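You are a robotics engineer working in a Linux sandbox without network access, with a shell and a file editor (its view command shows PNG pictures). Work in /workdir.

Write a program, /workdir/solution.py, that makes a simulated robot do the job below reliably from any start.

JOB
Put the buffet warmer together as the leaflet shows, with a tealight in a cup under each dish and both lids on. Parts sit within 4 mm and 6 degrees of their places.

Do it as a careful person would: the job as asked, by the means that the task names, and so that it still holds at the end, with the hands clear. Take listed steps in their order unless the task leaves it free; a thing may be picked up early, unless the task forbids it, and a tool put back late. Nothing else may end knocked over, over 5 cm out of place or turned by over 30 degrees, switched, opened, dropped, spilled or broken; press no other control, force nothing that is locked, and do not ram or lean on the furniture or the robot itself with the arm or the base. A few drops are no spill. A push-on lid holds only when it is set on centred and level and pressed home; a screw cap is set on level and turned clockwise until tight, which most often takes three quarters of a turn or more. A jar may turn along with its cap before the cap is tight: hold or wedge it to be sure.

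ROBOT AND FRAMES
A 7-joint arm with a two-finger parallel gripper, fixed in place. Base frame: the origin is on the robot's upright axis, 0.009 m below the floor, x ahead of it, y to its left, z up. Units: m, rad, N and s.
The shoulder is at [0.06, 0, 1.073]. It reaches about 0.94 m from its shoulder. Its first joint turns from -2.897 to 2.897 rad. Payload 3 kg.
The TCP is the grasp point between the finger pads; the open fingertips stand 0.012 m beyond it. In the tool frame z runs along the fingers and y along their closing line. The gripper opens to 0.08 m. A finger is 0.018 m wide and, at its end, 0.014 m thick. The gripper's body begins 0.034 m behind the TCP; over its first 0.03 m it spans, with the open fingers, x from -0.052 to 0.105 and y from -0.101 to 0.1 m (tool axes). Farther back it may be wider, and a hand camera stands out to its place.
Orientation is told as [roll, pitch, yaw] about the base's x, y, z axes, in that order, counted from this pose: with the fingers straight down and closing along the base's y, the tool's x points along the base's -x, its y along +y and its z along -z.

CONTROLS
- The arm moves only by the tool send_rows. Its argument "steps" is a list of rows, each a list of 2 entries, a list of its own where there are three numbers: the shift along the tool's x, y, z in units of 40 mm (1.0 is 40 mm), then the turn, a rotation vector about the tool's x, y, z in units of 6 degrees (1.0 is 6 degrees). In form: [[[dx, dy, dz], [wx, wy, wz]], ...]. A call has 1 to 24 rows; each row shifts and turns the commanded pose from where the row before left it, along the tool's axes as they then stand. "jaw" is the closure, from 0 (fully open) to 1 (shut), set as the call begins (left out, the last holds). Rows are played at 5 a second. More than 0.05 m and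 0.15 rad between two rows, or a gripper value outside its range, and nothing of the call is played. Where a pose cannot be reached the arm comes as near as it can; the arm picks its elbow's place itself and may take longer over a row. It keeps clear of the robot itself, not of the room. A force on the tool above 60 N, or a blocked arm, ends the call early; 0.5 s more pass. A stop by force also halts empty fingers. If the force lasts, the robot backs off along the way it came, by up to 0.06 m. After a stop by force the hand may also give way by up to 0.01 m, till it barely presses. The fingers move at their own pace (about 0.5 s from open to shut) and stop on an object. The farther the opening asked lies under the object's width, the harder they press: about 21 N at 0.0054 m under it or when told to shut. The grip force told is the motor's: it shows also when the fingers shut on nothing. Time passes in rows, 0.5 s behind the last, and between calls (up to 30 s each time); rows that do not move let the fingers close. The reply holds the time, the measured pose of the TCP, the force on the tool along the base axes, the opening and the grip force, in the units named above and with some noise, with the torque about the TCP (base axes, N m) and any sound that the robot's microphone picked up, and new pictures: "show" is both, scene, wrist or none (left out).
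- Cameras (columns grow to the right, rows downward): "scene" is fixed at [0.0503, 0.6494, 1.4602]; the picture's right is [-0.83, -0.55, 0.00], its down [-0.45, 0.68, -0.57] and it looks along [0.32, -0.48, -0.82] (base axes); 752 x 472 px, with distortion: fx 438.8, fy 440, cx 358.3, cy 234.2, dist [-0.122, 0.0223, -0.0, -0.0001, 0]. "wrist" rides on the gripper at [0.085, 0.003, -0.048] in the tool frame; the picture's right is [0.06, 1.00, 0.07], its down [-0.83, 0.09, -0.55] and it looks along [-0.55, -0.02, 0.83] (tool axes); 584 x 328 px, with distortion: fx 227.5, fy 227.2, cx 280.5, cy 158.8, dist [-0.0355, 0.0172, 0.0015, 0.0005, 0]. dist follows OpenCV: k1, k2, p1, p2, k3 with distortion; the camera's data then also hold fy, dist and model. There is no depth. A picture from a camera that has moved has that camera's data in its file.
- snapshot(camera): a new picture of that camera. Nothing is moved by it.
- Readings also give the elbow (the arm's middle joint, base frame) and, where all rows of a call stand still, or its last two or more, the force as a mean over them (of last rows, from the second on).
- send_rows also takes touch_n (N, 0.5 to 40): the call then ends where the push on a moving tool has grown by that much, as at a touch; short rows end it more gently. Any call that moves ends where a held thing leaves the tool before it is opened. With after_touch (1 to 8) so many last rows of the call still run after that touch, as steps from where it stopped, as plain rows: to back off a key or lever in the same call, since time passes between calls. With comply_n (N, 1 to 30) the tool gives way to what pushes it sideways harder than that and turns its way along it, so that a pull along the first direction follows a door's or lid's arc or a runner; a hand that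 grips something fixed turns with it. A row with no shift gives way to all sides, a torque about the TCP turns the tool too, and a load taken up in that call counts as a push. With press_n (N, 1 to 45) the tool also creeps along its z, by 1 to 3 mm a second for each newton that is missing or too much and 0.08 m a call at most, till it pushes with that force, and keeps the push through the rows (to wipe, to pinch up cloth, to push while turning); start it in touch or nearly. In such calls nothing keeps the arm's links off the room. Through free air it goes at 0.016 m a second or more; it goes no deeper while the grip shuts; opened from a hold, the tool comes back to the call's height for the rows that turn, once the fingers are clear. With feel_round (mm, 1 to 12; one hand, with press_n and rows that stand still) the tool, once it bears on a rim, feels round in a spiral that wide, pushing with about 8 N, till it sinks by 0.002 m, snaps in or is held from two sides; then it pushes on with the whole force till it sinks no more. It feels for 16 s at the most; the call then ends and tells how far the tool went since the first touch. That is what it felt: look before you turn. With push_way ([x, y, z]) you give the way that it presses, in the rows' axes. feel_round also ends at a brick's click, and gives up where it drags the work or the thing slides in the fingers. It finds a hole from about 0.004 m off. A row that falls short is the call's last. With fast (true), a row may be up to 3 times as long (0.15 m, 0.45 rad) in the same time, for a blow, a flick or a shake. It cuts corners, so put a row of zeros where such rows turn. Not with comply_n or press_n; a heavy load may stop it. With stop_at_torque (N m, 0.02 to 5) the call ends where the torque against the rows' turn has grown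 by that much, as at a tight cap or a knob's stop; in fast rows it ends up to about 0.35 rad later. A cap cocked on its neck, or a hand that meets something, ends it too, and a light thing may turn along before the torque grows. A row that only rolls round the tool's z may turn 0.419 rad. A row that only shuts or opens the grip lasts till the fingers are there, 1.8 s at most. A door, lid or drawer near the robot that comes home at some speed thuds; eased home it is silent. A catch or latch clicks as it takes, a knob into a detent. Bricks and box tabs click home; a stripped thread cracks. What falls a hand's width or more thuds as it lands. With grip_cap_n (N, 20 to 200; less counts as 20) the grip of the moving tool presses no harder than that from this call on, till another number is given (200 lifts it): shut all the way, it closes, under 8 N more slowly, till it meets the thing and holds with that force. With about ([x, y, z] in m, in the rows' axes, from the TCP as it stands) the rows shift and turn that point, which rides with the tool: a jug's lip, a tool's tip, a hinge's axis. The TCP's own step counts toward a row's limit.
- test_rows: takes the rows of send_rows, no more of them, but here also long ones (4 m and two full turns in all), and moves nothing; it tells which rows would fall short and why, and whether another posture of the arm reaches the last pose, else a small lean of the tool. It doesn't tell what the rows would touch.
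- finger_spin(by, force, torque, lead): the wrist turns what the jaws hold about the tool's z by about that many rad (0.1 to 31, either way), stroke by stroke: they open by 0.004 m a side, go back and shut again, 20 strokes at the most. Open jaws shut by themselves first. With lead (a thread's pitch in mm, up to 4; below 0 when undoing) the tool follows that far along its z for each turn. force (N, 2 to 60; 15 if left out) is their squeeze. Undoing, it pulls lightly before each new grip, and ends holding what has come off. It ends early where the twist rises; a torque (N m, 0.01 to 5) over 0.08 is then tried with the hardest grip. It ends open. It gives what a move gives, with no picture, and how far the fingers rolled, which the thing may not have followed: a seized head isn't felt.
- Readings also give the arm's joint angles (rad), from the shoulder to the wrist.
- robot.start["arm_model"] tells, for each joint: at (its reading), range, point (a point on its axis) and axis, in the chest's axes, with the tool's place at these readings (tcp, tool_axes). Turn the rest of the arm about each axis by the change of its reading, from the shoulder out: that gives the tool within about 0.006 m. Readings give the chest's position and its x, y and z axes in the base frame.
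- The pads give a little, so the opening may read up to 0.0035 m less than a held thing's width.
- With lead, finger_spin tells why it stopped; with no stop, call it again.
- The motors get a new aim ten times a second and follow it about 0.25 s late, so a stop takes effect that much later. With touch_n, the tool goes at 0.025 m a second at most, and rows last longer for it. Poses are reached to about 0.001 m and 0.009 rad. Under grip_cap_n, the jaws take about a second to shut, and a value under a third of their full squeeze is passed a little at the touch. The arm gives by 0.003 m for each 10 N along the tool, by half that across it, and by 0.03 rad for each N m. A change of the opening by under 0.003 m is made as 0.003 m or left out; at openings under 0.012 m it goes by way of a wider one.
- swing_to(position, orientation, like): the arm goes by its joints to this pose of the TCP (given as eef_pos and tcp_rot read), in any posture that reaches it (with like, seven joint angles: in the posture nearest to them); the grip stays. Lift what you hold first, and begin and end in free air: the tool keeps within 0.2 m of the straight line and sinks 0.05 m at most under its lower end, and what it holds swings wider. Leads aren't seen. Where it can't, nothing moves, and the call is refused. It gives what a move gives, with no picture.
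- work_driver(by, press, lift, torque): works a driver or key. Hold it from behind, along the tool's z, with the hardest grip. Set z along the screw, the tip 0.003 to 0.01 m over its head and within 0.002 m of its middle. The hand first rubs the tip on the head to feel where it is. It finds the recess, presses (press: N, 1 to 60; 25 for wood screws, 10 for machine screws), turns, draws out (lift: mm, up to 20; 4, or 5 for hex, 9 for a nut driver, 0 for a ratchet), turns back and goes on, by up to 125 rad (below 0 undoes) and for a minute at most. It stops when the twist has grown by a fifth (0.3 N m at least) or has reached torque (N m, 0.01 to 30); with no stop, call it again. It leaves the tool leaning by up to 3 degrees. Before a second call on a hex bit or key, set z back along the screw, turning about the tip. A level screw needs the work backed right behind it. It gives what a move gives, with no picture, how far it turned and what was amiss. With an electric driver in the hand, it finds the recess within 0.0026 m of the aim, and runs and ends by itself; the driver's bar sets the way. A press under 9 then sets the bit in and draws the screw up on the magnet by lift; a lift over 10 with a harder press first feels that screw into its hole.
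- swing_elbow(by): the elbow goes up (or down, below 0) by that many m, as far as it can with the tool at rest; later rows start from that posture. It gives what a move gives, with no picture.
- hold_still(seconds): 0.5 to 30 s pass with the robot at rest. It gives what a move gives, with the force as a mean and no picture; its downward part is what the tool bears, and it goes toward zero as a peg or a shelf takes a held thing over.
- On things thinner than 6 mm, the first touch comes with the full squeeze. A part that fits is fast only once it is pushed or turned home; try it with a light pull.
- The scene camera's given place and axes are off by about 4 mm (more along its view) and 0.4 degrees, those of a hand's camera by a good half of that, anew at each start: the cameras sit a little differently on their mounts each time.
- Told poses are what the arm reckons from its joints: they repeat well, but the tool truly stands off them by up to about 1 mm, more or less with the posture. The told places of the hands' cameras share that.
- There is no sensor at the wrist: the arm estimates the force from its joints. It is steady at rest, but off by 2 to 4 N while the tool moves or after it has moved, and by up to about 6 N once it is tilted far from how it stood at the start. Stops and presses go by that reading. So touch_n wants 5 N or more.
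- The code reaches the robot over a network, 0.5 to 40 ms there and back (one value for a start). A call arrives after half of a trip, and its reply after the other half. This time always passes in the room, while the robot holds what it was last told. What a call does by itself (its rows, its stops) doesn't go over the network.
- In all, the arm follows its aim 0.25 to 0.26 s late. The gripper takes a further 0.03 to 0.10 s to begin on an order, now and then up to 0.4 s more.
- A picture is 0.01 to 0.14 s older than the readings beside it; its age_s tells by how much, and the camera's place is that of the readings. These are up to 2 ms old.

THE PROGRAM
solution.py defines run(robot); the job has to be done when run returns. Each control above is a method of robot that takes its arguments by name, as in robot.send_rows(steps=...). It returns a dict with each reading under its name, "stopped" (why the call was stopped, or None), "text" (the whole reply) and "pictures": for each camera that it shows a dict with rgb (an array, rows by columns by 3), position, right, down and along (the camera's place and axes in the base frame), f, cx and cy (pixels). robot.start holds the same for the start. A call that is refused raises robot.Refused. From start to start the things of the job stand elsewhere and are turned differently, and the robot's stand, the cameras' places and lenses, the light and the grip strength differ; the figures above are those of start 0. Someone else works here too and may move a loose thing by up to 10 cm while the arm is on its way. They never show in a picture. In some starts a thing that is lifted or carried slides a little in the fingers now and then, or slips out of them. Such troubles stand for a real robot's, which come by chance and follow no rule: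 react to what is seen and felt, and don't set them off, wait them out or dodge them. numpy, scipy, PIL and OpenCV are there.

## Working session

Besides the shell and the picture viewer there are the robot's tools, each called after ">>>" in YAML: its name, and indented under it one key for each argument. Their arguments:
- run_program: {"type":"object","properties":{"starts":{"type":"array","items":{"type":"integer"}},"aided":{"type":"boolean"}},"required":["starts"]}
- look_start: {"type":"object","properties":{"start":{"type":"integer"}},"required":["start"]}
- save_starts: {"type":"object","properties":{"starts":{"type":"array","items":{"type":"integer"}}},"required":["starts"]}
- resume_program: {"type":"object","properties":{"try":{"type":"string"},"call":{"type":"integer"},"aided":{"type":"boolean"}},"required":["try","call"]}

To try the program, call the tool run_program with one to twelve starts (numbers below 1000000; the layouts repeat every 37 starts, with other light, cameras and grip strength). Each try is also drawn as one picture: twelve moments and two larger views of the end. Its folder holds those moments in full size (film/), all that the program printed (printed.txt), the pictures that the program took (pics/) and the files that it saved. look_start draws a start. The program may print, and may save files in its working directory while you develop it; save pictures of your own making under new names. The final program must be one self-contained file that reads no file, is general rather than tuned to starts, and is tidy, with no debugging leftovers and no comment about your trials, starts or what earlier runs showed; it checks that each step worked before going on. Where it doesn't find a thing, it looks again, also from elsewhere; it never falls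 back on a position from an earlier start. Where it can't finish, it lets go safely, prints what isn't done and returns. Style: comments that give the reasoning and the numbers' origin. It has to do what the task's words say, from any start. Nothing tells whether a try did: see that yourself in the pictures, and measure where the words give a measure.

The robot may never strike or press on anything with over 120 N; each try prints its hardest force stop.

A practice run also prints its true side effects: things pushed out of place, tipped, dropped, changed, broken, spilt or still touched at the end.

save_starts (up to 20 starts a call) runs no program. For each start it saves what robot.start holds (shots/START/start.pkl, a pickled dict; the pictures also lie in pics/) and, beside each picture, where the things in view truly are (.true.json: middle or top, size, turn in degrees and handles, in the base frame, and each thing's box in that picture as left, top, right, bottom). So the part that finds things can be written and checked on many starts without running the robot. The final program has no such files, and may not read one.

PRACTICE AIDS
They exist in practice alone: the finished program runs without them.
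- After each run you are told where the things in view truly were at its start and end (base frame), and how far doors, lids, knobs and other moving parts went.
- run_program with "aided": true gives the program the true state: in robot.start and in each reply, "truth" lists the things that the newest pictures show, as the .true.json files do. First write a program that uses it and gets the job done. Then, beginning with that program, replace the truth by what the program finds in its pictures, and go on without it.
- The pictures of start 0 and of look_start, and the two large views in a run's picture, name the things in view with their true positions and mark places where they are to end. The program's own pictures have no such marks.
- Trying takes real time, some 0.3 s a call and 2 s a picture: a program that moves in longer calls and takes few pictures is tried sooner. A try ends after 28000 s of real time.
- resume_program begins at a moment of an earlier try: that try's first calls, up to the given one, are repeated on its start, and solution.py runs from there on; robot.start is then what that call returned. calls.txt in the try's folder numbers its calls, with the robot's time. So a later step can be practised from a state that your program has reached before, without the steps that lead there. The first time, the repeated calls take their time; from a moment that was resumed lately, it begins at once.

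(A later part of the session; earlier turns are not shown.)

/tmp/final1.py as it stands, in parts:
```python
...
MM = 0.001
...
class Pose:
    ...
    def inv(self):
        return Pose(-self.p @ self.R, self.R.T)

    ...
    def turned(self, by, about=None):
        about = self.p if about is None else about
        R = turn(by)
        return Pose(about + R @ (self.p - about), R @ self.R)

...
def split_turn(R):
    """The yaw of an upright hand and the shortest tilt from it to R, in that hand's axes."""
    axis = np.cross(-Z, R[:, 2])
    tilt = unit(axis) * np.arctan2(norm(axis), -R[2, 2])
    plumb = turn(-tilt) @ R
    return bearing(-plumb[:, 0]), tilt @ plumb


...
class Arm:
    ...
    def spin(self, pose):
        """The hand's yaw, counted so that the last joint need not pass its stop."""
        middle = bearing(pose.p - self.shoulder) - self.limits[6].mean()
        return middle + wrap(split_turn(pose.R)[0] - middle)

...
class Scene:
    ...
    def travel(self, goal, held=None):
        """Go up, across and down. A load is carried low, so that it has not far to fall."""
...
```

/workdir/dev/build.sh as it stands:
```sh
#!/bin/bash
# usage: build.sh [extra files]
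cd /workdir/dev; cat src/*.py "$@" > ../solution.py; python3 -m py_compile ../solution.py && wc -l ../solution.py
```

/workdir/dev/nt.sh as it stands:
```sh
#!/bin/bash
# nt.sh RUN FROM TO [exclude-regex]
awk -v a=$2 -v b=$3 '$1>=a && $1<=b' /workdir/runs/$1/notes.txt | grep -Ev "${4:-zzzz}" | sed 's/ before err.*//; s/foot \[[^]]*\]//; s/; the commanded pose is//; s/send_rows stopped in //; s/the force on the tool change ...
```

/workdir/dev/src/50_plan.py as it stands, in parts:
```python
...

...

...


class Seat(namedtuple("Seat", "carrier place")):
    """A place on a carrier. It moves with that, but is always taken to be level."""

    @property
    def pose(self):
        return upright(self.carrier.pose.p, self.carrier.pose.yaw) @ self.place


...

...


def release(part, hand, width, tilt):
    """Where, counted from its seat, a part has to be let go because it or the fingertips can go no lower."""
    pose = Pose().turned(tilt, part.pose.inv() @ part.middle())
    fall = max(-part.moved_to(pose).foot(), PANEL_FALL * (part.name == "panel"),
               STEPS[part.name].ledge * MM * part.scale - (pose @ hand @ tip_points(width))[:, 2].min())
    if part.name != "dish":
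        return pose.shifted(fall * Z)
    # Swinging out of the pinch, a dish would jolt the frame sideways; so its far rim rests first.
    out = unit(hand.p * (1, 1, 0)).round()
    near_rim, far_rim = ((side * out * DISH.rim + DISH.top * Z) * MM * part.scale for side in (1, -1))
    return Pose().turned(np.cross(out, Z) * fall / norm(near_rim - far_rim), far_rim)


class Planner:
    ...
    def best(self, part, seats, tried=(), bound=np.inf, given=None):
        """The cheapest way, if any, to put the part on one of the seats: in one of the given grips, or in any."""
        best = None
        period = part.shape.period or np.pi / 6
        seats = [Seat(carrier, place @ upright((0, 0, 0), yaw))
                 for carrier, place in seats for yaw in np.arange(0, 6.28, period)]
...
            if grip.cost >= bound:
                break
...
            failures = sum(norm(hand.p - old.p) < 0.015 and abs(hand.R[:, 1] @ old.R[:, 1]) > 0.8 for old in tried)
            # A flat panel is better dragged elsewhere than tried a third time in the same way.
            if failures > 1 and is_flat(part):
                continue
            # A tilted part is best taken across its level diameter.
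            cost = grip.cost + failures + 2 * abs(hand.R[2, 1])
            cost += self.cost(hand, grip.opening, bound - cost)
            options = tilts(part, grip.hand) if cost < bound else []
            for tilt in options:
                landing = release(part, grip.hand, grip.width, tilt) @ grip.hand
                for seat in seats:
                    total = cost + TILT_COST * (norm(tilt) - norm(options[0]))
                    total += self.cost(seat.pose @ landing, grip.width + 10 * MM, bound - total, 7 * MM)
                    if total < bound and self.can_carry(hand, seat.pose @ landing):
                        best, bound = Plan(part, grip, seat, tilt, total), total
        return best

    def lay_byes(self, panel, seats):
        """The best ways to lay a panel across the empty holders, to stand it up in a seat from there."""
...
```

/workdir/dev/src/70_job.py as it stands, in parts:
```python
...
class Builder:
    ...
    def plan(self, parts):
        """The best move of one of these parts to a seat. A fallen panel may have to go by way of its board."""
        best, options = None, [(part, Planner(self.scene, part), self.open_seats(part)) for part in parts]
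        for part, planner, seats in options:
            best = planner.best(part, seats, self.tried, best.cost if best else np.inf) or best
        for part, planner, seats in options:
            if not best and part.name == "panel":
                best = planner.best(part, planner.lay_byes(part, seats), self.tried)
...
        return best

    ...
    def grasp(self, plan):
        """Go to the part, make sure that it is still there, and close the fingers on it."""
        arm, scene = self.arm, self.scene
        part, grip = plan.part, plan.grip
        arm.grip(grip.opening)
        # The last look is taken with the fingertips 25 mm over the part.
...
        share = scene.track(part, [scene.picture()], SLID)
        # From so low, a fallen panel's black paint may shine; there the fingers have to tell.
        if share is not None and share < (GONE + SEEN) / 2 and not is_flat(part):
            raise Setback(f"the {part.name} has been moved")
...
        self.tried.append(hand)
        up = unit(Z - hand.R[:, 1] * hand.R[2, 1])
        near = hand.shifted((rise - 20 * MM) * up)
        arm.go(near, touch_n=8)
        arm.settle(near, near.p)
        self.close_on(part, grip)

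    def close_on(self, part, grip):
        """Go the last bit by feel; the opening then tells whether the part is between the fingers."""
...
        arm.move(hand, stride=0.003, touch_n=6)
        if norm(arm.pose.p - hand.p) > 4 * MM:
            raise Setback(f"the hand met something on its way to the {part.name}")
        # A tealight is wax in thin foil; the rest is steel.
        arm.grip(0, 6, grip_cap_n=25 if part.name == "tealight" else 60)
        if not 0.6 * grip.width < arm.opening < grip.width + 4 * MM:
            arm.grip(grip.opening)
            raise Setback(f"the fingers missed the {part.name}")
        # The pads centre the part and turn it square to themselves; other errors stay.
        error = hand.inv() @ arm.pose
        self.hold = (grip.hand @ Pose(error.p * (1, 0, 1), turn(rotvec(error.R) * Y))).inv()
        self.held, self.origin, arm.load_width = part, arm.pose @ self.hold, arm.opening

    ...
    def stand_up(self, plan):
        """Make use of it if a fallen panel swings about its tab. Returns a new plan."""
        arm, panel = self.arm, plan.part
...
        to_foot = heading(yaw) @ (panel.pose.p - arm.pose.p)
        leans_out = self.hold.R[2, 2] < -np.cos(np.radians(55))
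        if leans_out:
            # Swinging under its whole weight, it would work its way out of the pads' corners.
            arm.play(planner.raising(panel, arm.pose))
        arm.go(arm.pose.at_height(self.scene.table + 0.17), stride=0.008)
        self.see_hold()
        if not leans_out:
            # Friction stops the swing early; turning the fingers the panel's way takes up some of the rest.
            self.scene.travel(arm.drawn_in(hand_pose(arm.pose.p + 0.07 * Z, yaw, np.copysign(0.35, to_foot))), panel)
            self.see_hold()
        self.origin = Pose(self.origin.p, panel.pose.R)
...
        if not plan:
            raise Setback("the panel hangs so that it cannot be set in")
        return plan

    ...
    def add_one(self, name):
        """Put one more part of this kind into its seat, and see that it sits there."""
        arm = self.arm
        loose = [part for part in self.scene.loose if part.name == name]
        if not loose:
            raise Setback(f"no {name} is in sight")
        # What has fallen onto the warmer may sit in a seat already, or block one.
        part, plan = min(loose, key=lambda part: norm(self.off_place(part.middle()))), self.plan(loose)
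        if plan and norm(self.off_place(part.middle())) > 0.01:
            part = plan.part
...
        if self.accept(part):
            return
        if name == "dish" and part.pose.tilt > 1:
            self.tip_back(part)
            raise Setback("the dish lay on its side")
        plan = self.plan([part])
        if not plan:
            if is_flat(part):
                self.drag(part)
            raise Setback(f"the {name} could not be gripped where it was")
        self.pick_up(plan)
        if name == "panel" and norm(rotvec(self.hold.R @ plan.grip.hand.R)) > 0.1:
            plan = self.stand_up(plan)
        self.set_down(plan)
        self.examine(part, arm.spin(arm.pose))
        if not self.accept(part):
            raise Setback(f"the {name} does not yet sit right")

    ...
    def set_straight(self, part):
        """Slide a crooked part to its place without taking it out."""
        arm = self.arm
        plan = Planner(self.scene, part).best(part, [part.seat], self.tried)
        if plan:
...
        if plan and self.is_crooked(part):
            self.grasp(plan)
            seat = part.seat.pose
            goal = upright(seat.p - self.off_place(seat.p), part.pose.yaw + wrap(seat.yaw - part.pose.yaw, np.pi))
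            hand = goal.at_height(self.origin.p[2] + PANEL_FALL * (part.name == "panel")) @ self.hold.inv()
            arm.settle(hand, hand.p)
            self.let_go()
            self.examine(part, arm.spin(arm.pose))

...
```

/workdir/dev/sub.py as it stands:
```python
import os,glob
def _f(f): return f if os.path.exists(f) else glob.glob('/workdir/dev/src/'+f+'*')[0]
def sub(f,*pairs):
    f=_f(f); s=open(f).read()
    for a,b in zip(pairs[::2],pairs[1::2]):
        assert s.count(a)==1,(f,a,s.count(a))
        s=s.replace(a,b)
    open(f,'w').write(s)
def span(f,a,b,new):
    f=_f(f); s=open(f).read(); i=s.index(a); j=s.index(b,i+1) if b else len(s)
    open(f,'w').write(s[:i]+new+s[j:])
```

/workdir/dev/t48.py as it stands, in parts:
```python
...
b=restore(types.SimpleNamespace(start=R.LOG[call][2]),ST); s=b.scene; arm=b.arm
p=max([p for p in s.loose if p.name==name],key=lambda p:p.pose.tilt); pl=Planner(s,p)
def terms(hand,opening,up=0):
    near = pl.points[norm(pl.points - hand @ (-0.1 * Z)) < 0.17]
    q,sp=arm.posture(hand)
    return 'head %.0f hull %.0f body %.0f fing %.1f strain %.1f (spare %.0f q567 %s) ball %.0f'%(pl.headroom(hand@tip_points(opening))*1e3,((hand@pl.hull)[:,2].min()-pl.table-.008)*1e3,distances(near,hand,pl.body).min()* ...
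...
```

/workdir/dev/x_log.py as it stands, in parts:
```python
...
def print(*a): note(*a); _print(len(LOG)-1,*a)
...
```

```bash
cd /workdir/dev; grep -n "grip.hand\|given" src/*.py | cut -c1-150; cat > /tmp/e.py <<'E'
from sub import *
sub('50','''# `hand` is the tool's pose in the part's frame.
Grip = namedtuple("Grip", "hand width opening cost")
''','',
'''class Seat(namedtuple(''','''class Grip(namedtuple("Grip", "hand width opening cost roll", defaults=[0])):
    """A way to hold a part. `hand` is the tool's pose in the held part's frame."""

    def on(self, part):
        """The tool's pose as it closes. If it is rolled, the pads tip the part square to themselves."""
        hand = part.pose @ self.hand
        return hand.turned(self.roll * np.cross(hand.R[:, 1], Z), hand @ (6 * MM * Z)) if self.roll else hand


class Seat(namedtuple(''',
'''def release(part,''','''def rolled_grips(part):
    """The last resort for a cup or tealight that stands far out, behind something tall."""
    return sorted((grip._replace(roll=roll, cost=grip.cost + 5 * abs(roll))
                   for grip in grips(part) for roll in np.radians((7, -7, 14, -14))), key=lambda grip: grip.cost)


def release(part,''',
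'''to put the part on one of the seats: in the given grip, or one not yet tried."""''','''to put the part on one of the seats: in one of the given grips, or in any."""''',
'''for grip in [given] if given else grips(part):''','''for grip in given or grips(part):''',
'''            hand = part.pose @ grip.hand
''','''            hand = grip.on(part)
''')
sub('70','''                best = planner.best(part, planner.lay_byes(part, seats), self.tried)
''','''                best = planner.best(part, planner.lay_byes(part, seats), self.tried)
            if not best and not part.shape.period:
                best = planner.best(part, seats, self.tried, given=rolled_grips(part))
''',
'''(part.pose @ grip.hand).p[2] + 37''','''grip.on(part).p[2] + 37''',
'''scene.travel((part.pose @ grip.hand).shifted''','''scene.travel(grip.on(part).shifted''',
'''        hand = part.pose @ grip.hand
''','''        hand = grip.on(part)
''',
'''self.arm, part.pose @ grip.hand
''','''self.arm, grip.on(part)
''',
'''        grip = plan.grip._replace(hand=self.hold.inv())
        plan = planner.best(panel, seats, given=grip) or planner.best(panel, planner.lay_byes(panel, seats), given=grip)
''','''        held = [plan.grip._replace(hand=self.hold.inv())]
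        plan = planner.best(panel, seats, given=held) or planner.best(panel, planner.lay_byes(panel, seats), given=held)
''',
'''arm.spin(plan.part.pose @ plan.grip.hand if plan''','''arm.spin(plan.grip.on(plan.part) if plan''',
'''arm.spin(part.pose @ plan.grip.hand)''','''arm.spin(plan.grip.on(part))''')
E
PYTHONPATH=. python3 /tmp/e.py; ./build.sh x_log.py; cat > t57.py <<'E'
from t48 import *
import time
t=time.time(); plan=b.plan([p]); print(time.time()-t)
g=plan.grip; h=g.on(p); print(plan.cost,np.degrees(g.roll),(g.hand.p*1e3).round(),g.opening,'yaw %.0f lean %.0f'%(np.degrees(arm.spin(h)),np.degrees(split_turn(g.hand.R)[1][1])),terms(h,g.opening))
E
python3 t57.py 049_start28 136 tealight; ./nt.sh 049_start25 315 420 "tealight|cup|STOCK" | head -60
```

```text
src/50_plan.py:212:        """How tight and awkward a pose of the hand is. The count is given up at the bound."""
src/50_plan.py:230:    def best(self, part, seats, tried=(), bound=np.inf, given=None):
src/50_plan.py:231:        """The cheapest way, if any, to put the part on one of the seats: in the given grip, or one not yet tried."""
src/50_plan.py:236:        for grip in [given] if given else grips(part):
src/50_plan.py:239:            hand = part.pose @ grip.hand
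src/50_plan.py:247:            options = tilts(part, grip.hand) if cost < bound else []
src/50_plan.py:249:                landing = release(part, grip.hand, grip.width, tilt) @ grip.hand
src/70_job.py:127:        rise = part.top() - (part.pose @ grip.hand).p[2] + 37 * MM
src/70_job.py:128:        scene.travel((part.pose @ grip.hand).shifted(rise * Z))
src/70_job.py:133:        hand = part.pose @ grip.hand
src/70_job.py:143:        arm, hand = self.arm, part.pose @ grip.hand
src/70_job.py:154:        self.hold = (grip.hand @ Pose(error.p * (1, 0, 1), turn(rotvec(error.R) * Y))).inv()
src/70_job.py:181:        return norm((self.hold @ grip.hand).p) < 7 * MM
src/70_job.py:210:        plan = planner.best(panel, seats, given=grip) or planner.best(panel, planner.lay_byes(panel, seats), given=grip)
src/70_job.py:337:        self.examine(part, arm.spin(plan.part.pose @ plan.grip.hand if plan else arm.pose), last=True)
src/70_job.py:349:        if name == "panel" and norm(rotvec(self.hold.R @ plan.grip.hand.R)) > 0.1:
src/70_job.py:371:            self.examine(part, arm.spin(part.pose @ plan.grip.hand), last=True)
2201 ../solution.py
17.122414588928223
5.179048462286692 -14.0 [ 3. -5. 24.] 0.042046658642025815 yaw 99 lean -20 head 1 hull 14 body 7 fing 4.6 strain 0.7 (spare 4 q567 [ 0.5  0.9 -1.9]) ball 74
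315   down True [-0.3,-0.6,0.7] [-0.3,0.7,-0.2]
316   in hand frame [0.4,-0.0,-0.3] [-0.  0.  0.]  0.0075 err [-0.1,-0.3,0.7] tilt 0.1/0
316 track base 1 0.95 [0.0,0.0,0.0] err [-0.5,-0.4,-0.1] tilt 0.2/0
316   down True [-0.6,-0.9,0.8] [-0.2,0.7,-0.3]
325 track frame 2 0.88 [0.0,-0.0,-0.0] err [-0.3,-0.1,0.5] tilt 0.4/0
325   seat frame [-0.1,1.1,0.6] tilt 0.4 yaw -0.1
330 track dish 2 0.90 [0.0,-0.0,0.0] err [-0.9,-0.7,0.3] tilt 0.4/0
330 PICK dish cost 0.01 [-44.8,0.0,50.7] lean [0. 0. 0.] q [ 1.34  0.99  0.    1.27 -0.    0.89 -0.42] ('frame',0)
334 track dish 1 0.81 [0.3,0.0,-0.1] err [-0.7,-0.7,0.2] tilt 0.4/0
342   held 0.012 48.0 [ 1.304  0.988  0.045  1.267 -0.059  0.892 -0.386]
344   in hand dish [-0.7,-0.1,-0.2] [-2.1  0.1 -0. ]  0.0118 err [-0.5,0.5,-0.9] tilt 4.4/4
348   in hand dish [0.0,-0.0,0.0] [ 0. -0. -0.]  0.0113 err [2.1,-3.6,8.5] tilt 4.1/12
348 track frame 1 0.82 [-0.0,0.1,0.1] err [-0.3,0.0,0.0] tilt 0.0/0
355    row 6: touch [0.5029,0.365,0.8914] [-0.7,-0.2,0.9] 0.0113
356   down False [0.2,0.2,42.5] [-0.5,-0.1,-1.5]
358   in hand dish [0.0,0.0,0.0] [ 0. -0.  0.]  0.0113 err [2.5,-2.9,8.5] tilt 4.5/13
358 track frame 1 0.83 [0.0,0.3,0.1] err [-0.3,0.3,0.1] tilt 0.0/0
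361    row 5: touch [0.5036,0.3661,0.8913] [-0.2,0.0,1.0] 0.0113
362   down False [-0.1,1.0,42.0] [0.4,0.1,-1.1]
364   in hand dish [0.0,0.0,0.0] [-0.  0. -0.]  0.0113 err [2.2,-3.4,8.3] tilt 4.3/13
364 track frame 1 0.85 [0.3,-0.4,0.1] err [-0.0,-0.1,0.1] tilt 0.0/0
366    row 6: touch [0.5043,0.3665,0.8912] [0.9,1.1,0.6] 0.0113
367   down False [1.1,1.5,42.1] [1.1,1.0,-1.5]
369   in hand dish [0.0,-0.0,0.0] [ 0. -0. -0.]  0.0113 err [2.3,-3.0,8.2] tilt 4.5/13
369 track frame 1 0.87 [-0.7,1.2,0.0] err [-0.7,0.1,0.2] tilt 0.0/0
376    row 5: touch [0.5015,0.3656,0.8911] [0.6,-0.2,1.4] 0.0113
377   down False [-1.0,-0.6,41.9] [0.4,0.0,-0.6]
379   in hand dish [-0.0,0.0,-0.0] [0. 0. 0.]  0.0113 err [2.3,-3.2,8.7] tilt 3.9/12
379 track frame 1 0.86 [0.7,-1.1,0.0] err [-1.0,0.1,0.2] tilt 0.0/0
385    row 5: touch [0.5032,0.3645,0.8913] [0.2,0.4,-0.4] 0.0113
386   down False [0.2,-1.4,42.1] [0.4,0.4,-2.3]
389   in hand dish [0.0,0.0,0.0] [ 0. -0. -0.]  0.0113 err [2.2,-3.0,9.0] tilt 4.3/13
389 track frame 1 0.84 [-0.0,-0.3,-0.0] err [-1.0,-0.2,0.2] tilt 0.0/0
392    row 6: touch [0.5025,0.3673,0.8919] [-0.6,-0.3,0.9] 0.0113
393   down False [-0.7,0.8,42.6] [-0.2,0.0,-1.7]
394 Setback: the dish does not go into its seat.
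399    row 23: touch [0.2338,0.7244,0.7972] [0.3,-1.0,-0.6] 0.0113
400   down True [-0.4,0.1,6.5] [0.4,-1.1,-0.9]
412 track dish 4 0.95 [-2.7,-3.1,-7.0] err [-1.0,-0.8,-0.0] tilt 0.4/0
412 stock: missing [] [] 0s
417 track dish 2 0.98 [-0.0,0.0,0.0] err [-1.0,-0.4,0.2] tilt 0.5/0
417 PICK dish cost 0.02 [44.8,0.0,50.7] lean [0. 0. 0.] q [1.19 0.71 0.   1.79 0.   0.65 0.49] ('frame',0)
```

```bash
cd /workdir/dev; ls; wc -l src/*.py; cat build.sh; ls ../runs | tail -20
```

```text
build.sh
crops.py
dims.py
ev.py
explib.py
faces.pkl
h_all.py
h_drag.py
h_few.py
h_layby.py
h_light.py
h_one.py
h_panel.py
h_regrip.py
hist.py
lib.py
lint.py
mkresume.py
montage.py
nt.sh
ref.pkl
show.py
slides.py
src
sub.py
t1.py
t10.py
t10b.py
t11.py
t12.py
t13.py
t14.py
t15.py
t16.py
t17.py
t18.py
t19.py
t2.py
t20.py
t21.py
t22.py
t23.py
t24.py
t25.py
t26.py
t27.py
t28.py
t29.py
t3.py
t30.py
t31.py
t32.py
t33.py
t34.py
t35.py
t36.py
t37.py
t38.py
t39.py
t4.py
t40.py
t41.py
t42.py
t43.py
t44.py
t45.py
t46.py
t47.py
t48.py
t49.py
t5.py
t50.py
t51.py
t52.py
t53.py
t54.py
t55.py
t56.py
t57.py
t6.py
t7.py
t8.py
t9.py
v1.py
v2.py
v3.py
vis.py
x_common.py
x_fresh.py
x_hold.py
x_log.py
x_man.py
x_resume.py
x_survey.py
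    98 src/00_head.py
   305 src/10_shapes.py
   294 src/20_vision.py
   100 src/30_search.py
   190 src/40_arm.py
   353 src/50_plan.py
   325 src/60_scene.py
   459 src/70_job.py
  2124 total
#!/bin/bash
# usage: build.sh [extra files]
cd /workdir/dev; cat src/*.py "$@" > ../solution.py; python3 -m py_compile ../solution.py && wc -l ../solution.py
047_start161
047_start162
047_start163
047_start164
047_start165
047_start166
048_start20
048_start21
048_start22
048_start23
048_start24
048_start25
048_start26
048_start27
048_start28
048_start29
049_start23
049_start25
049_start26
049_start28
```

```bash
cd /workdir/dev; cat src/70_job.py
```

```text
# ---------------------------------------------------------------- building

MOST_SETBACKS = 20      # about two for each part

# How far a part may sit off its grip, along and about the tool's axes. Flat pads leave it free
# only in their own plane; the frame, a dish and a panel held by a tab also sag, and a knob may roll.
IN_HAND = {name: np.array([2 * MM, 0.3 * MM, 2 * MM, 0.003, 0.04, 0.001]) for name in STEPS}
IN_HAND["frame"] = np.array([2 * MM, 0.3 * MM, 2 * MM, 0.04, 0.04, 0.001])
IN_HAND["panel"] = np.array([2 * MM, 0.5 * MM, 2 * MM, 0.02, 0.04, 0.02])
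IN_HAND["dish"] = np.array([2 * MM, 0.5 * MM, 2 * MM, 0.06, 0.04, 0.001])
IN_HAND["lid"] = np.array([2 * MM, 0.5 * MM, 2 * MM, 0.02, 0.04, 0.04])
DISH_SAG = np.radians(2)    # by which its weight, 50 mm beside the pads, tips a dish in the pinch

# Should a part catch on its seat's edge, it is aimed this much to each side in turn.
ASIDES = MM * np.array([(0, 0, 0), (0, 0, 0), (0, 1.5, 0), (0, -1.5, 0), (1.5, 0, 0), (-1.5, 0, 0)])


def offset(part, seat):
    return part.middle() - part.moved_to(seat.pose).middle()


def slid(part, hand):
    """Where its weight may have taken a held part: straight down, or a fallen panel round its tab."""
    depth = part.top() - (hand @ tip_points(0))[:, 2].min()
    poses = [part.pose.shifted(-sink * Z) for sink in np.arange(3 * MM, depth, 1.5 * MM)]
    axis = rising_axis(part.pose)
    if part.name == "panel" and abs(axis @ hand.R[:, 1]) > 0.7:
        # The hand may have turned by 45 degrees since it swung, so it can hang to either side.
        swings = sorted(np.arange(-0.8, max(0.8, part.pose.tilt + 0.15), 0.05), key=abs)
        poses += [part.pose.turned(swing * axis, part.at(*PINCHED_TAB)).shifted(-sink * Z)
                  for sink in (0, 3 * MM, 6 * MM) for swing in swings]
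    return poses


def is_sunk(part, seat):
    """Is the part down in its seat, well within the 4 mm and 6 degrees asked, but for leaning panels?"""
    off = offset(part, seat)
    play = 9 * MM if part.name in ("panel", "frame") else 3.2 * MM
    askew = abs(wrap(part.pose.yaw - seat.pose.yaw, np.pi)) if part.shape.period else 0
    # A seated part may seem 1.5 mm too high at one side; one that hangs on a rim or a tab, 4 mm at least.
    rise = off[2] + np.max(part.shape.skin[:, :2] @ part.pose.R[2, :2])
    return norm(off[:2]) < play and abs(rise) < 2.7 * MM and askew < 0.06 and part.pose.tilt < 0.1


class Builder:
    """Takes the leaflet's steps in their order, and repeats one until it is seen to have worked."""

    def __init__(self, robot):
        self.arm = Arm(robot)
        self.scene = Scene(self.arm)
        self.tried = []         # grips that have failed in this step
        self.spot = None        # where the work is, and so where to look after a setback
        self.held = None        # the part in the fingers,
        self.hold = None        # its pose in the tool's frame
        self.origin = None      # and the pose that it was taken from

    def lacking(self):
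        """The steps that are still open, each with its number of parts."""
        names = [part.name for part in self.scene.placed]
        return {name: step.count - names.count(name) for name, step in STEPS.items()
                if names.count(name) < step.count}

    def free_seats(self, name):
        step, placed = STEPS[name], self.scene.placed
        seats = [Seat(carrier, upright(np.array(place) * MM * carrier.scale, step.yaw))
                 for carrier in placed if carrier.name == step.carrier for place in step.places]
        return [seat for seat in seats
                if not any(part.name == name and norm(offset(part, seat)) < 0.02 for part in placed)]

    def open_seats(self, part):
        """The free seats for a part that nothing else has fallen across."""
        strays = [other for other in self.scene.loose if other is not part]
        return [seat for seat in self.free_seats(part.name) if not part.moved_to(seat.pose).lies_under(strays)]

    def off_place(self, point):
        """How far a point is beside the nearest of the places, as they are counted from the base."""
        return min(((point - self.scene.base.at(*place)) * (1, 1, 0)
                    for step in STEPS.values() for place in step.places), key=norm)

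    def accept(self, part):
        """Count a loose part as placed if it sits in one of the free seats."""
        part.seat = next((seat for seat in self.free_seats(part.name) if is_sunk(part, seat)), None)
        if part.seat:
            self.scene.loose.remove(part)
            self.scene.placed.append(part)
            self.tried = []
            # Its height and lean are known better from the seat than from the pictures.
            if part.name != "panel":
                part.pose = upright(part.middle(), part.pose.yaw).at_height(part.seat.pose.p[2])
        return bool(part.seat)

    def plan(self, parts):
        """The best move of one of these parts to a seat. A fallen panel may have to go by way of its board."""
        best, options = None, [(part, Planner(self.scene, part), self.open_seats(part)) for part in parts]
        for part, planner, seats in options:
            best = planner.best(part, seats, self.tried, best.cost if best else np.inf) or best
        for part, planner, seats in options:
            if not best and part.name == "panel":
                best = planner.best(part, planner.lay_byes(part, seats), self.tried)
            if not best and not part.shape.period:
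                best = planner.best(part, seats, self.tried, given=rolled_grips(part))
        return best

    def review(self, views):
        for gone in self.scene.review(views, self.spot):
            self.spot = gone.middle()
            raise Setback(f"a {gone.name} is not where it should be")

    def examine(self, part, yaw, last=False):
        """Measure a part and its neighbours from close by: along `yaw`, first or `last`, and from the side."""
        arm, scene = self.arm, self.scene
        self.spot = part.middle()
        aside = yaw - np.copysign(1.4, yaw - bearing(self.spot - arm.shoulder) - 0.8)
        scene.travel(arm.pose.at_height(max(arm.pose.p[2], scene.table + 0.17)))
        arm.grip(FULL_OPENING)
        views = [scene.look(self.spot, way) for way in ((aside, yaw) if last else (yaw, aside))]
        self.review(views)
        if not part.shape.period:
            part.pose = true_way_up(part, views, scene.others(part))
        if not scene.confirm(part, views):
            raise Setback(f"the {part.name} cannot be made out")

    def grasp(self, plan):
        """Go to the part, make sure that it is still there, and close the fingers on it."""
        arm, scene = self.arm, self.scene
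        part, grip = plan.part, plan.grip
        arm.grip(grip.opening)
        # The last look is taken with the fingertips 25 mm over the part.
        rise = part.top() - grip.on(part).p[2] + 37 * MM
        scene.travel(grip.on(part).shifted(rise * Z))
        share = scene.track(part, [scene.picture()], SLID)
        # From so low, a fallen panel's black paint may shine; there the fingers have to tell.
        if share is not None and share < (GONE + SEEN) / 2 and not is_flat(part):
            raise Setback(f"the {part.name} has been moved")
        hand = grip.on(part)
        self.tried.append(hand)
        up = unit(Z - hand.R[:, 1] * hand.R[2, 1])
        near = hand.shifted((rise - 20 * MM) * up)
        arm.go(near, touch_n=8)
        arm.settle(near, near.p)
        self.close_on(part, grip)

    def close_on(self, part, grip):
        """Go the last bit by feel; the opening then tells whether the part is between the fingers."""
        arm, hand = self.arm, grip.on(part)
        arm.move(hand, stride=0.003, touch_n=6)
        if norm(arm.pose.p - hand.p) > 4 * MM:
            raise Setback(f"the hand met something on its way to the {part.name}")
        # A tealight is wax in thin foil; the rest is steel.
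        arm.grip(0, 6, grip_cap_n=25 if part.name == "tealight" else 60)
        if not 0.6 * grip.width < arm.opening < grip.width + 4 * MM:
            arm.grip(grip.opening)
            raise Setback(f"the fingers missed the {part.name}")
        # The pads centre the part and turn it square to themselves; other errors stay.
        error = hand.inv() @ arm.pose
        self.hold = (grip.hand @ Pose(error.p * (1, 0, 1), turn(rotvec(error.R) * Y))).inv()
        self.held, self.origin, arm.load_width = part, arm.pose @ self.hold, arm.opening

    def see_hold(self):
        """Measure how the held part sits in the fingers. Returns the view."""
        arm, scene, part = self.arm, self.scene, self.held
        view = scene.picture()
        arm.check_hold()
        part.pose = arm.pose @ self.hold
        others, slides = scene.others(part), slid(part, arm.pose)
        if part.name == "panel" and abs(self.hold.R[1, 1]) > 0.7:
            part.pose = locate_edge_on(part, view, others, arm.pose, slides)
        else:
            pose, share = locate(part, [view], others, IN_HAND[part.name], arm.pose, slides)
            part.pose = pose if share and share > SEEN else part.pose
        self.hold = arm.pose.inv() @ part.pose
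        return view

    def lift(self):
        self.arm.go(self.arm.pose.shifted(25 * MM * Z), stride=0.006)

    def comes_along(self, grip):
        """Lift the part that has just been gripped. Returns whether it is still as deep in the fingers."""
        self.lift()
        if self.held.name == "dish":
            self.hold = self.hold.turned(np.copysign(DISH_SAG, self.hold.p[1]) * X, np.zeros(3))
        self.see_hold()
        return norm((self.hold @ grip.hand).p) < 7 * MM

    def pick_up(self, plan):
        self.grasp(plan)
        if not self.comes_along(plan.grip):
            # The fingers stay around it while they take it anew, or a panel could topple.
            self.arm.move(self.origin @ self.hold.inv(), stride=1.5 * MM, touch_n=6)
            self.open_hand(plan.grip.opening)
            self.close_on(plan.part, plan.grip)
            if not self.comes_along(plan.grip):
                raise Setback(f"the {plan.part.name} keeps sliding in the fingers")

    def stand_up(self, plan):
        """Make use of it if a fallen panel swings about its tab. Returns a new plan."""
        arm, panel = self.arm, plan.part
        planner, seats, yaw = Planner(self.scene, panel), self.open_seats(panel), arm.spin(arm.pose)
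        to_foot = heading(yaw) @ (panel.pose.p - arm.pose.p)
        leans_out = self.hold.R[2, 2] < -np.cos(np.radians(55))
        if leans_out:
            # Swinging under its whole weight, it would work its way out of the pads' corners.
            arm.play(planner.raising(panel, arm.pose))
        arm.go(arm.pose.at_height(self.scene.table + 0.17), stride=0.008)
        self.see_hold()
        if not leans_out:
            # Friction stops the swing early; turning the fingers the panel's way takes up some of the rest.
            self.scene.travel(arm.drawn_in(hand_pose(arm.pose.p + 0.07 * Z, yaw, np.copysign(0.35, to_foot))), panel)
            self.see_hold()
        self.origin = Pose(self.origin.p, panel.pose.R)
        held = [plan.grip._replace(hand=self.hold.inv())]
        plan = planner.best(panel, seats, given=held) or planner.best(panel, planner.lay_byes(panel, seats), given=held)
        if not plan:
            raise Setback("the panel hangs so that it cannot be set in")
        return plan

    def carry(self, goal):
        """Take the held part to 25 mm over where it would begin to sink into a seat at the goal."""
        part = self.held
        part.pose = self.arm.pose @ self.hold
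        hand = goal.shifted((STEPS[part.name].entry * part.scale + 25) * MM * Z) @ self.hold.inv()
        # Turning on the spot is no small move: the gripper's body is 0.2 m wide.
        if norm((goal.p - part.pose.p)[:2]) < 12 * MM and norm(rotvec(goal.R @ part.pose.R.T)) < 0.12:
            self.arm.go(hand, stride=0.006)
        else:
            self.scene.travel(hand, part)

    def sight_in(self, seat):
        """See the held part and what it goes onto in one picture, so that the camera's errors cancel."""
        view, carrier = self.see_hold(), seat.carrier
        # A dish goes wherever the frame sways.
        for part in (carrier.seat.carrier, carrier) if carrier.name == "dish" else (carrier,):
            share = self.scene.track(part, [view], IN_SEAT[part.name])
            if share is not None and share < GONE and part in self.scene.placed:
                self.spot = part.middle()
                raise Setback(f"the {part.name} is not where it was")

    def aim(self, plan):
        """So that the parts' plays do not add up, 0.6 mm of each is spent toward the true place."""
        seat, off = plan.seat.pose, self.off_place(plan.seat.pose.p)
        seat = seat.shifted(-unit(off) * min(norm(off), 0.6 * MM))
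        return seat @ release(self.held, self.hold.inv(), self.arm.opening, plan.tilt)

    def lower(self, goal):
        """Lower the held part gently toward the goal, until it is there or touches something."""
        arm, part = self.arm, self.held
        depth = (STEPS[part.name].entry * part.scale + 4) * MM
        over = goal.shifted(depth * Z)
        arm.move(over @ self.hold.inv(), touch_n=8)
        arm.settle(over @ self.hold.inv(), over.p)
        arm.check_hold()
        # Half a millimetre too deep presses with under 2 N. A stop comes 0.25 s late, so slowly.
        down = goal.p - (arm.pose @ self.hold).p - 0.5 * MM * Z
        if arm.move(arm.pose.shifted(down), stride=max(1.5 * MM, depth / 22), touch_n=6):
            arm.move(arm.pose.shifted(MM * Z))
        arm.check_hold()

    def is_down(self, goal):
        return (self.arm.pose @ self.hold).p[2] - goal.p[2] < STEPS[self.held.name].slack * MM

    def open_hand(self, opening):
        arm = self.arm
        self.scene.shift(self.held, arm.pose @ self.hold @ self.held.pose.inv())
        self.held, arm.load_width = None, 0
        arm.grip(opening, 4)

    def let_go(self):
        """Open just enough to be clear of the part, and rise slowly until the fingers are past it."""
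        self.open_hand(self.arm.opening + 10 * MM)
        self.arm.move(self.arm.pose.shifted(0.04 * Z), stride=0.01)

    def set_down(self, plan):
        """Put the held part into its seat. It is let go only once it has gone all the way down."""
        part, seat = plan.part, plan.seat
        for aside in ASIDES:
            self.carry(self.aim(plan))
            self.sight_in(seat)
            self.lower(self.aim(plan) @ Pose(aside))
            # The far end of the frame can pry the fingers apart before a touch is felt.
            if part.name == "frame" and self.is_down(self.aim(plan)):
                self.sight_in(seat)
            # A part that is only half righted is laid on its seat, where it cannot roll away.
            if norm(plan.tilt) > 0.7:
                return self.let_go()
            if self.is_down(self.aim(plan)):
                self.let_go()
                part.pose = seat.pose
                return
            self.lift()
        raise Setback(f"the {part.name} does not go into its seat")

    def put_back(self):
        """Set the held part down where it was taken from."""
        for aside in ASIDES[1:]:
            self.carry(self.origin)
            self.lower(self.origin @ Pose(aside))
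            if self.is_down(self.origin):
                break
        self.let_go()

    def drag(self, panel):
        """Slide a flat panel into reach under the fingertips, whose pads hold it better than the table does."""
        arm = self.arm
        path = Planner(self.scene, panel).pull(panel, self.free_seats("panel"))
        if path:
            arm.grip(PULL_OPENING)
            self.scene.travel(path[0].shifted(20 * MM * Z))
            arm.move(path[0].shifted(-3 * MM * Z), stride=1.5 * MM, touch_n=6)
            for goal in path[1:]:
                down = (-Z @ arm.pose.R).tolist()
                if arm.move(goal.at_height(arm.pose.p[2]), stride=5 * MM, twist=0.04, press_n=8, push_way=down):
                    break
            panel.pose = arm.pose @ path[0].inv() @ panel.pose
            self.spot = panel.middle()

    def tip_back(self, dish):
        """Push the top of a dish that lies on its side; after 20 mm it rolls back onto its foot."""
        planner, skin = Planner(self.scene, dish), dish.skin()
        top, back = skin[skin[:, 2] > dish.top() - 5 * MM].mean(0), -heading(bearing(dish.pose.R[:, 2]))
        strokes = [[hand_pose(top + by * MM * back, yaw, lean) for by in (-28, 30)]
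                   for lean in (0, 0.3, -0.3) for yaw in np.radians(np.arange(0, 360, 30))]
        costs = [sum(planner.cost(hand, 0, np.inf) for hand in stroke) for stroke in strokes]
        if min(costs) < np.inf:
            start, end = strokes[np.argmin(costs)]
            self.arm.grip(0)
            self.scene.travel(start)
            self.arm.move(end, stride=3 * MM, touch_n=8)

    def add_one(self, name):
        """Put one more part of this kind into its seat, and see that it sits there."""
        arm = self.arm
        loose = [part for part in self.scene.loose if part.name == name]
        if not loose:
            raise Setback(f"no {name} is in sight")
        # What has fallen onto the warmer may sit in a seat already, or block one.
        part, plan = min(loose, key=lambda part: norm(self.off_place(part.middle()))), self.plan(loose)
        if plan and norm(self.off_place(part.middle())) > 0.01:
            part = plan.part
        self.examine(part, arm.spin(plan.grip.on(plan.part) if plan else arm.pose), last=True)
        if self.accept(part):
            return
        if name == "dish" and part.pose.tilt > 1:
            self.tip_back(part)
            raise Setback("the dish lay on its side")
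        plan = self.plan([part])
        if not plan:
            if is_flat(part):
                self.drag(part)
            raise Setback(f"the {name} could not be gripped where it was")
        self.pick_up(plan)
        if name == "panel" and norm(rotvec(self.hold.R @ plan.grip.hand.R)) > 0.1:
            plan = self.stand_up(plan)
        self.set_down(plan)
        self.examine(part, arm.spin(arm.pose))
        if not self.accept(part):
            raise Setback(f"the {name} does not yet sit right")

    def is_crooked(self, part):
        """Has a placed part, which can still be reached, used up more than its share of the 4 mm allowed?"""
        framed = "frame" not in self.lacking()
        if part.name == "panel":
            # It stands by itself up to 1.7 degrees. Once the frame is on, it goes with that.
            return part.pose.tilt > np.radians(1) and not framed
        # A dish stays within its play of the frame and of its lid.
        limits = {"frame": 1.7 * MM, "lid": 2.3 * MM} if framed else {"tealight": 2.8 * MM}
        return norm(self.off_place(part.middle())) > limits.get(part.name, np.inf)

    def set_straight(self, part):
        """Slide a crooked part to its place without taking it out."""
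        arm = self.arm
        plan = Planner(self.scene, part).best(part, [part.seat], self.tried)
        if plan:
            self.examine(part, arm.spin(plan.grip.on(part)), last=True)
        if plan and self.is_crooked(part):
            self.grasp(plan)
            seat = part.seat.pose
            goal = upright(seat.p - self.off_place(seat.p), part.pose.yaw + wrap(seat.yaw - part.pose.yaw, np.pi))
            hand = goal.at_height(self.origin.p[2] + PANEL_FALL * (part.name == "panel")) @ self.hold.inv()
            arm.settle(hand, hand.p)
            self.let_go()
            self.examine(part, arm.spin(arm.pose))

    def inspect(self):
        """Measure the finished warmer and its base in the same pictures."""
        scene = self.scene
        self.spot = scene.base.middle()
        views = scene.corner_views()
        scene.track(scene.base, views, 2 * SLID)
        self.review(views)

    def straighten(self):
        """Set all crooked parts straight, in up to three rounds."""
        for rounds_left in (3, 2, 1, 0):
            if not self.lacking():
                self.inspect()
            if not rounds_left or not any(map(self.is_crooked, self.scene.placed)):
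                break
            for part in filter(self.is_crooked, self.scene.placed):
                self.set_straight(part)

    def withdraw(self):
        """Put back what is held, and rise clear of everything."""
        arm = self.arm
        try:
            if self.held:
                arm.check_hold()
                self.put_back()
        except Setback:
            self.held.pose = arm.pose @ self.hold
            self.spot = self.held.middle()
            if not arm.has_lost_load():
                arm.move(arm.pose.at_height(self.scene.table + 14 * MM), stride=0.003, touch_n=6)
                self.let_go()
            self.held, arm.load_width = None, 0
        arm.move(arm.pose.at_height(max(arm.pose.p[2], self.scene.table + 0.23)), stride=0.015)
        arm.grip(FULL_OPENING)
        arm.unwind(hand_pose(arm.pose.p, bearing(arm.pose.p - arm.shoulder)))

    def build(self):
        for attempt in range(MOST_SETBACKS):
            # Steps of the golden angle never repeat a view.
            self.scene.slant = 0.6 * np.sin(2.4 * attempt)
            try:
                if self.spot is None:
                    self.scene.survey()
                    self.spot = self.scene.base.middle()
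                else:
                    self.withdraw()
                    self.scene.take_stock(self.spot)
                # What has not been found cannot be kept clear of. Low parts may turn up later,
                # and so may a panel that the other one has fallen on.
                for name in filter(self.scene.missing, KIT):
                    if attempt < 2 or name == "panel" and not any(map(is_flat, self.scene.loose)):
                        raise Setback(f"a {name} has not been found")
                self.straighten()
                while self.lacking():
                    self.add_one(next(iter(self.lacking())))
                    self.straighten()
                for part in filter(self.is_crooked, self.scene.placed):
                    if norm(self.off_place(part.middle())) > 3.6 * MM:
                        raise Setback(f"a {part.name} sits too far off its place")
                return
            except (Setback, self.arm.robot.Refused) as why:
                print(f"Setback: {why}.")
        raise Setback("there were too many setbacks")


def run(robot):
    builder = Builder(robot)
    try:
        builder.build()
        print("The buffet warmer is complete.")
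    except Setback as why:
        left = ", ".join(f"{count} x {name}" for name, count in builder.lacking().items())
        print(f"Stopped, because {why}. Not done: {left or 'setting the top straight'}.")
    try:
        builder.withdraw()
    except robot.Refused as why:
        print(f"The hand could not be taken clear: {why}")
```

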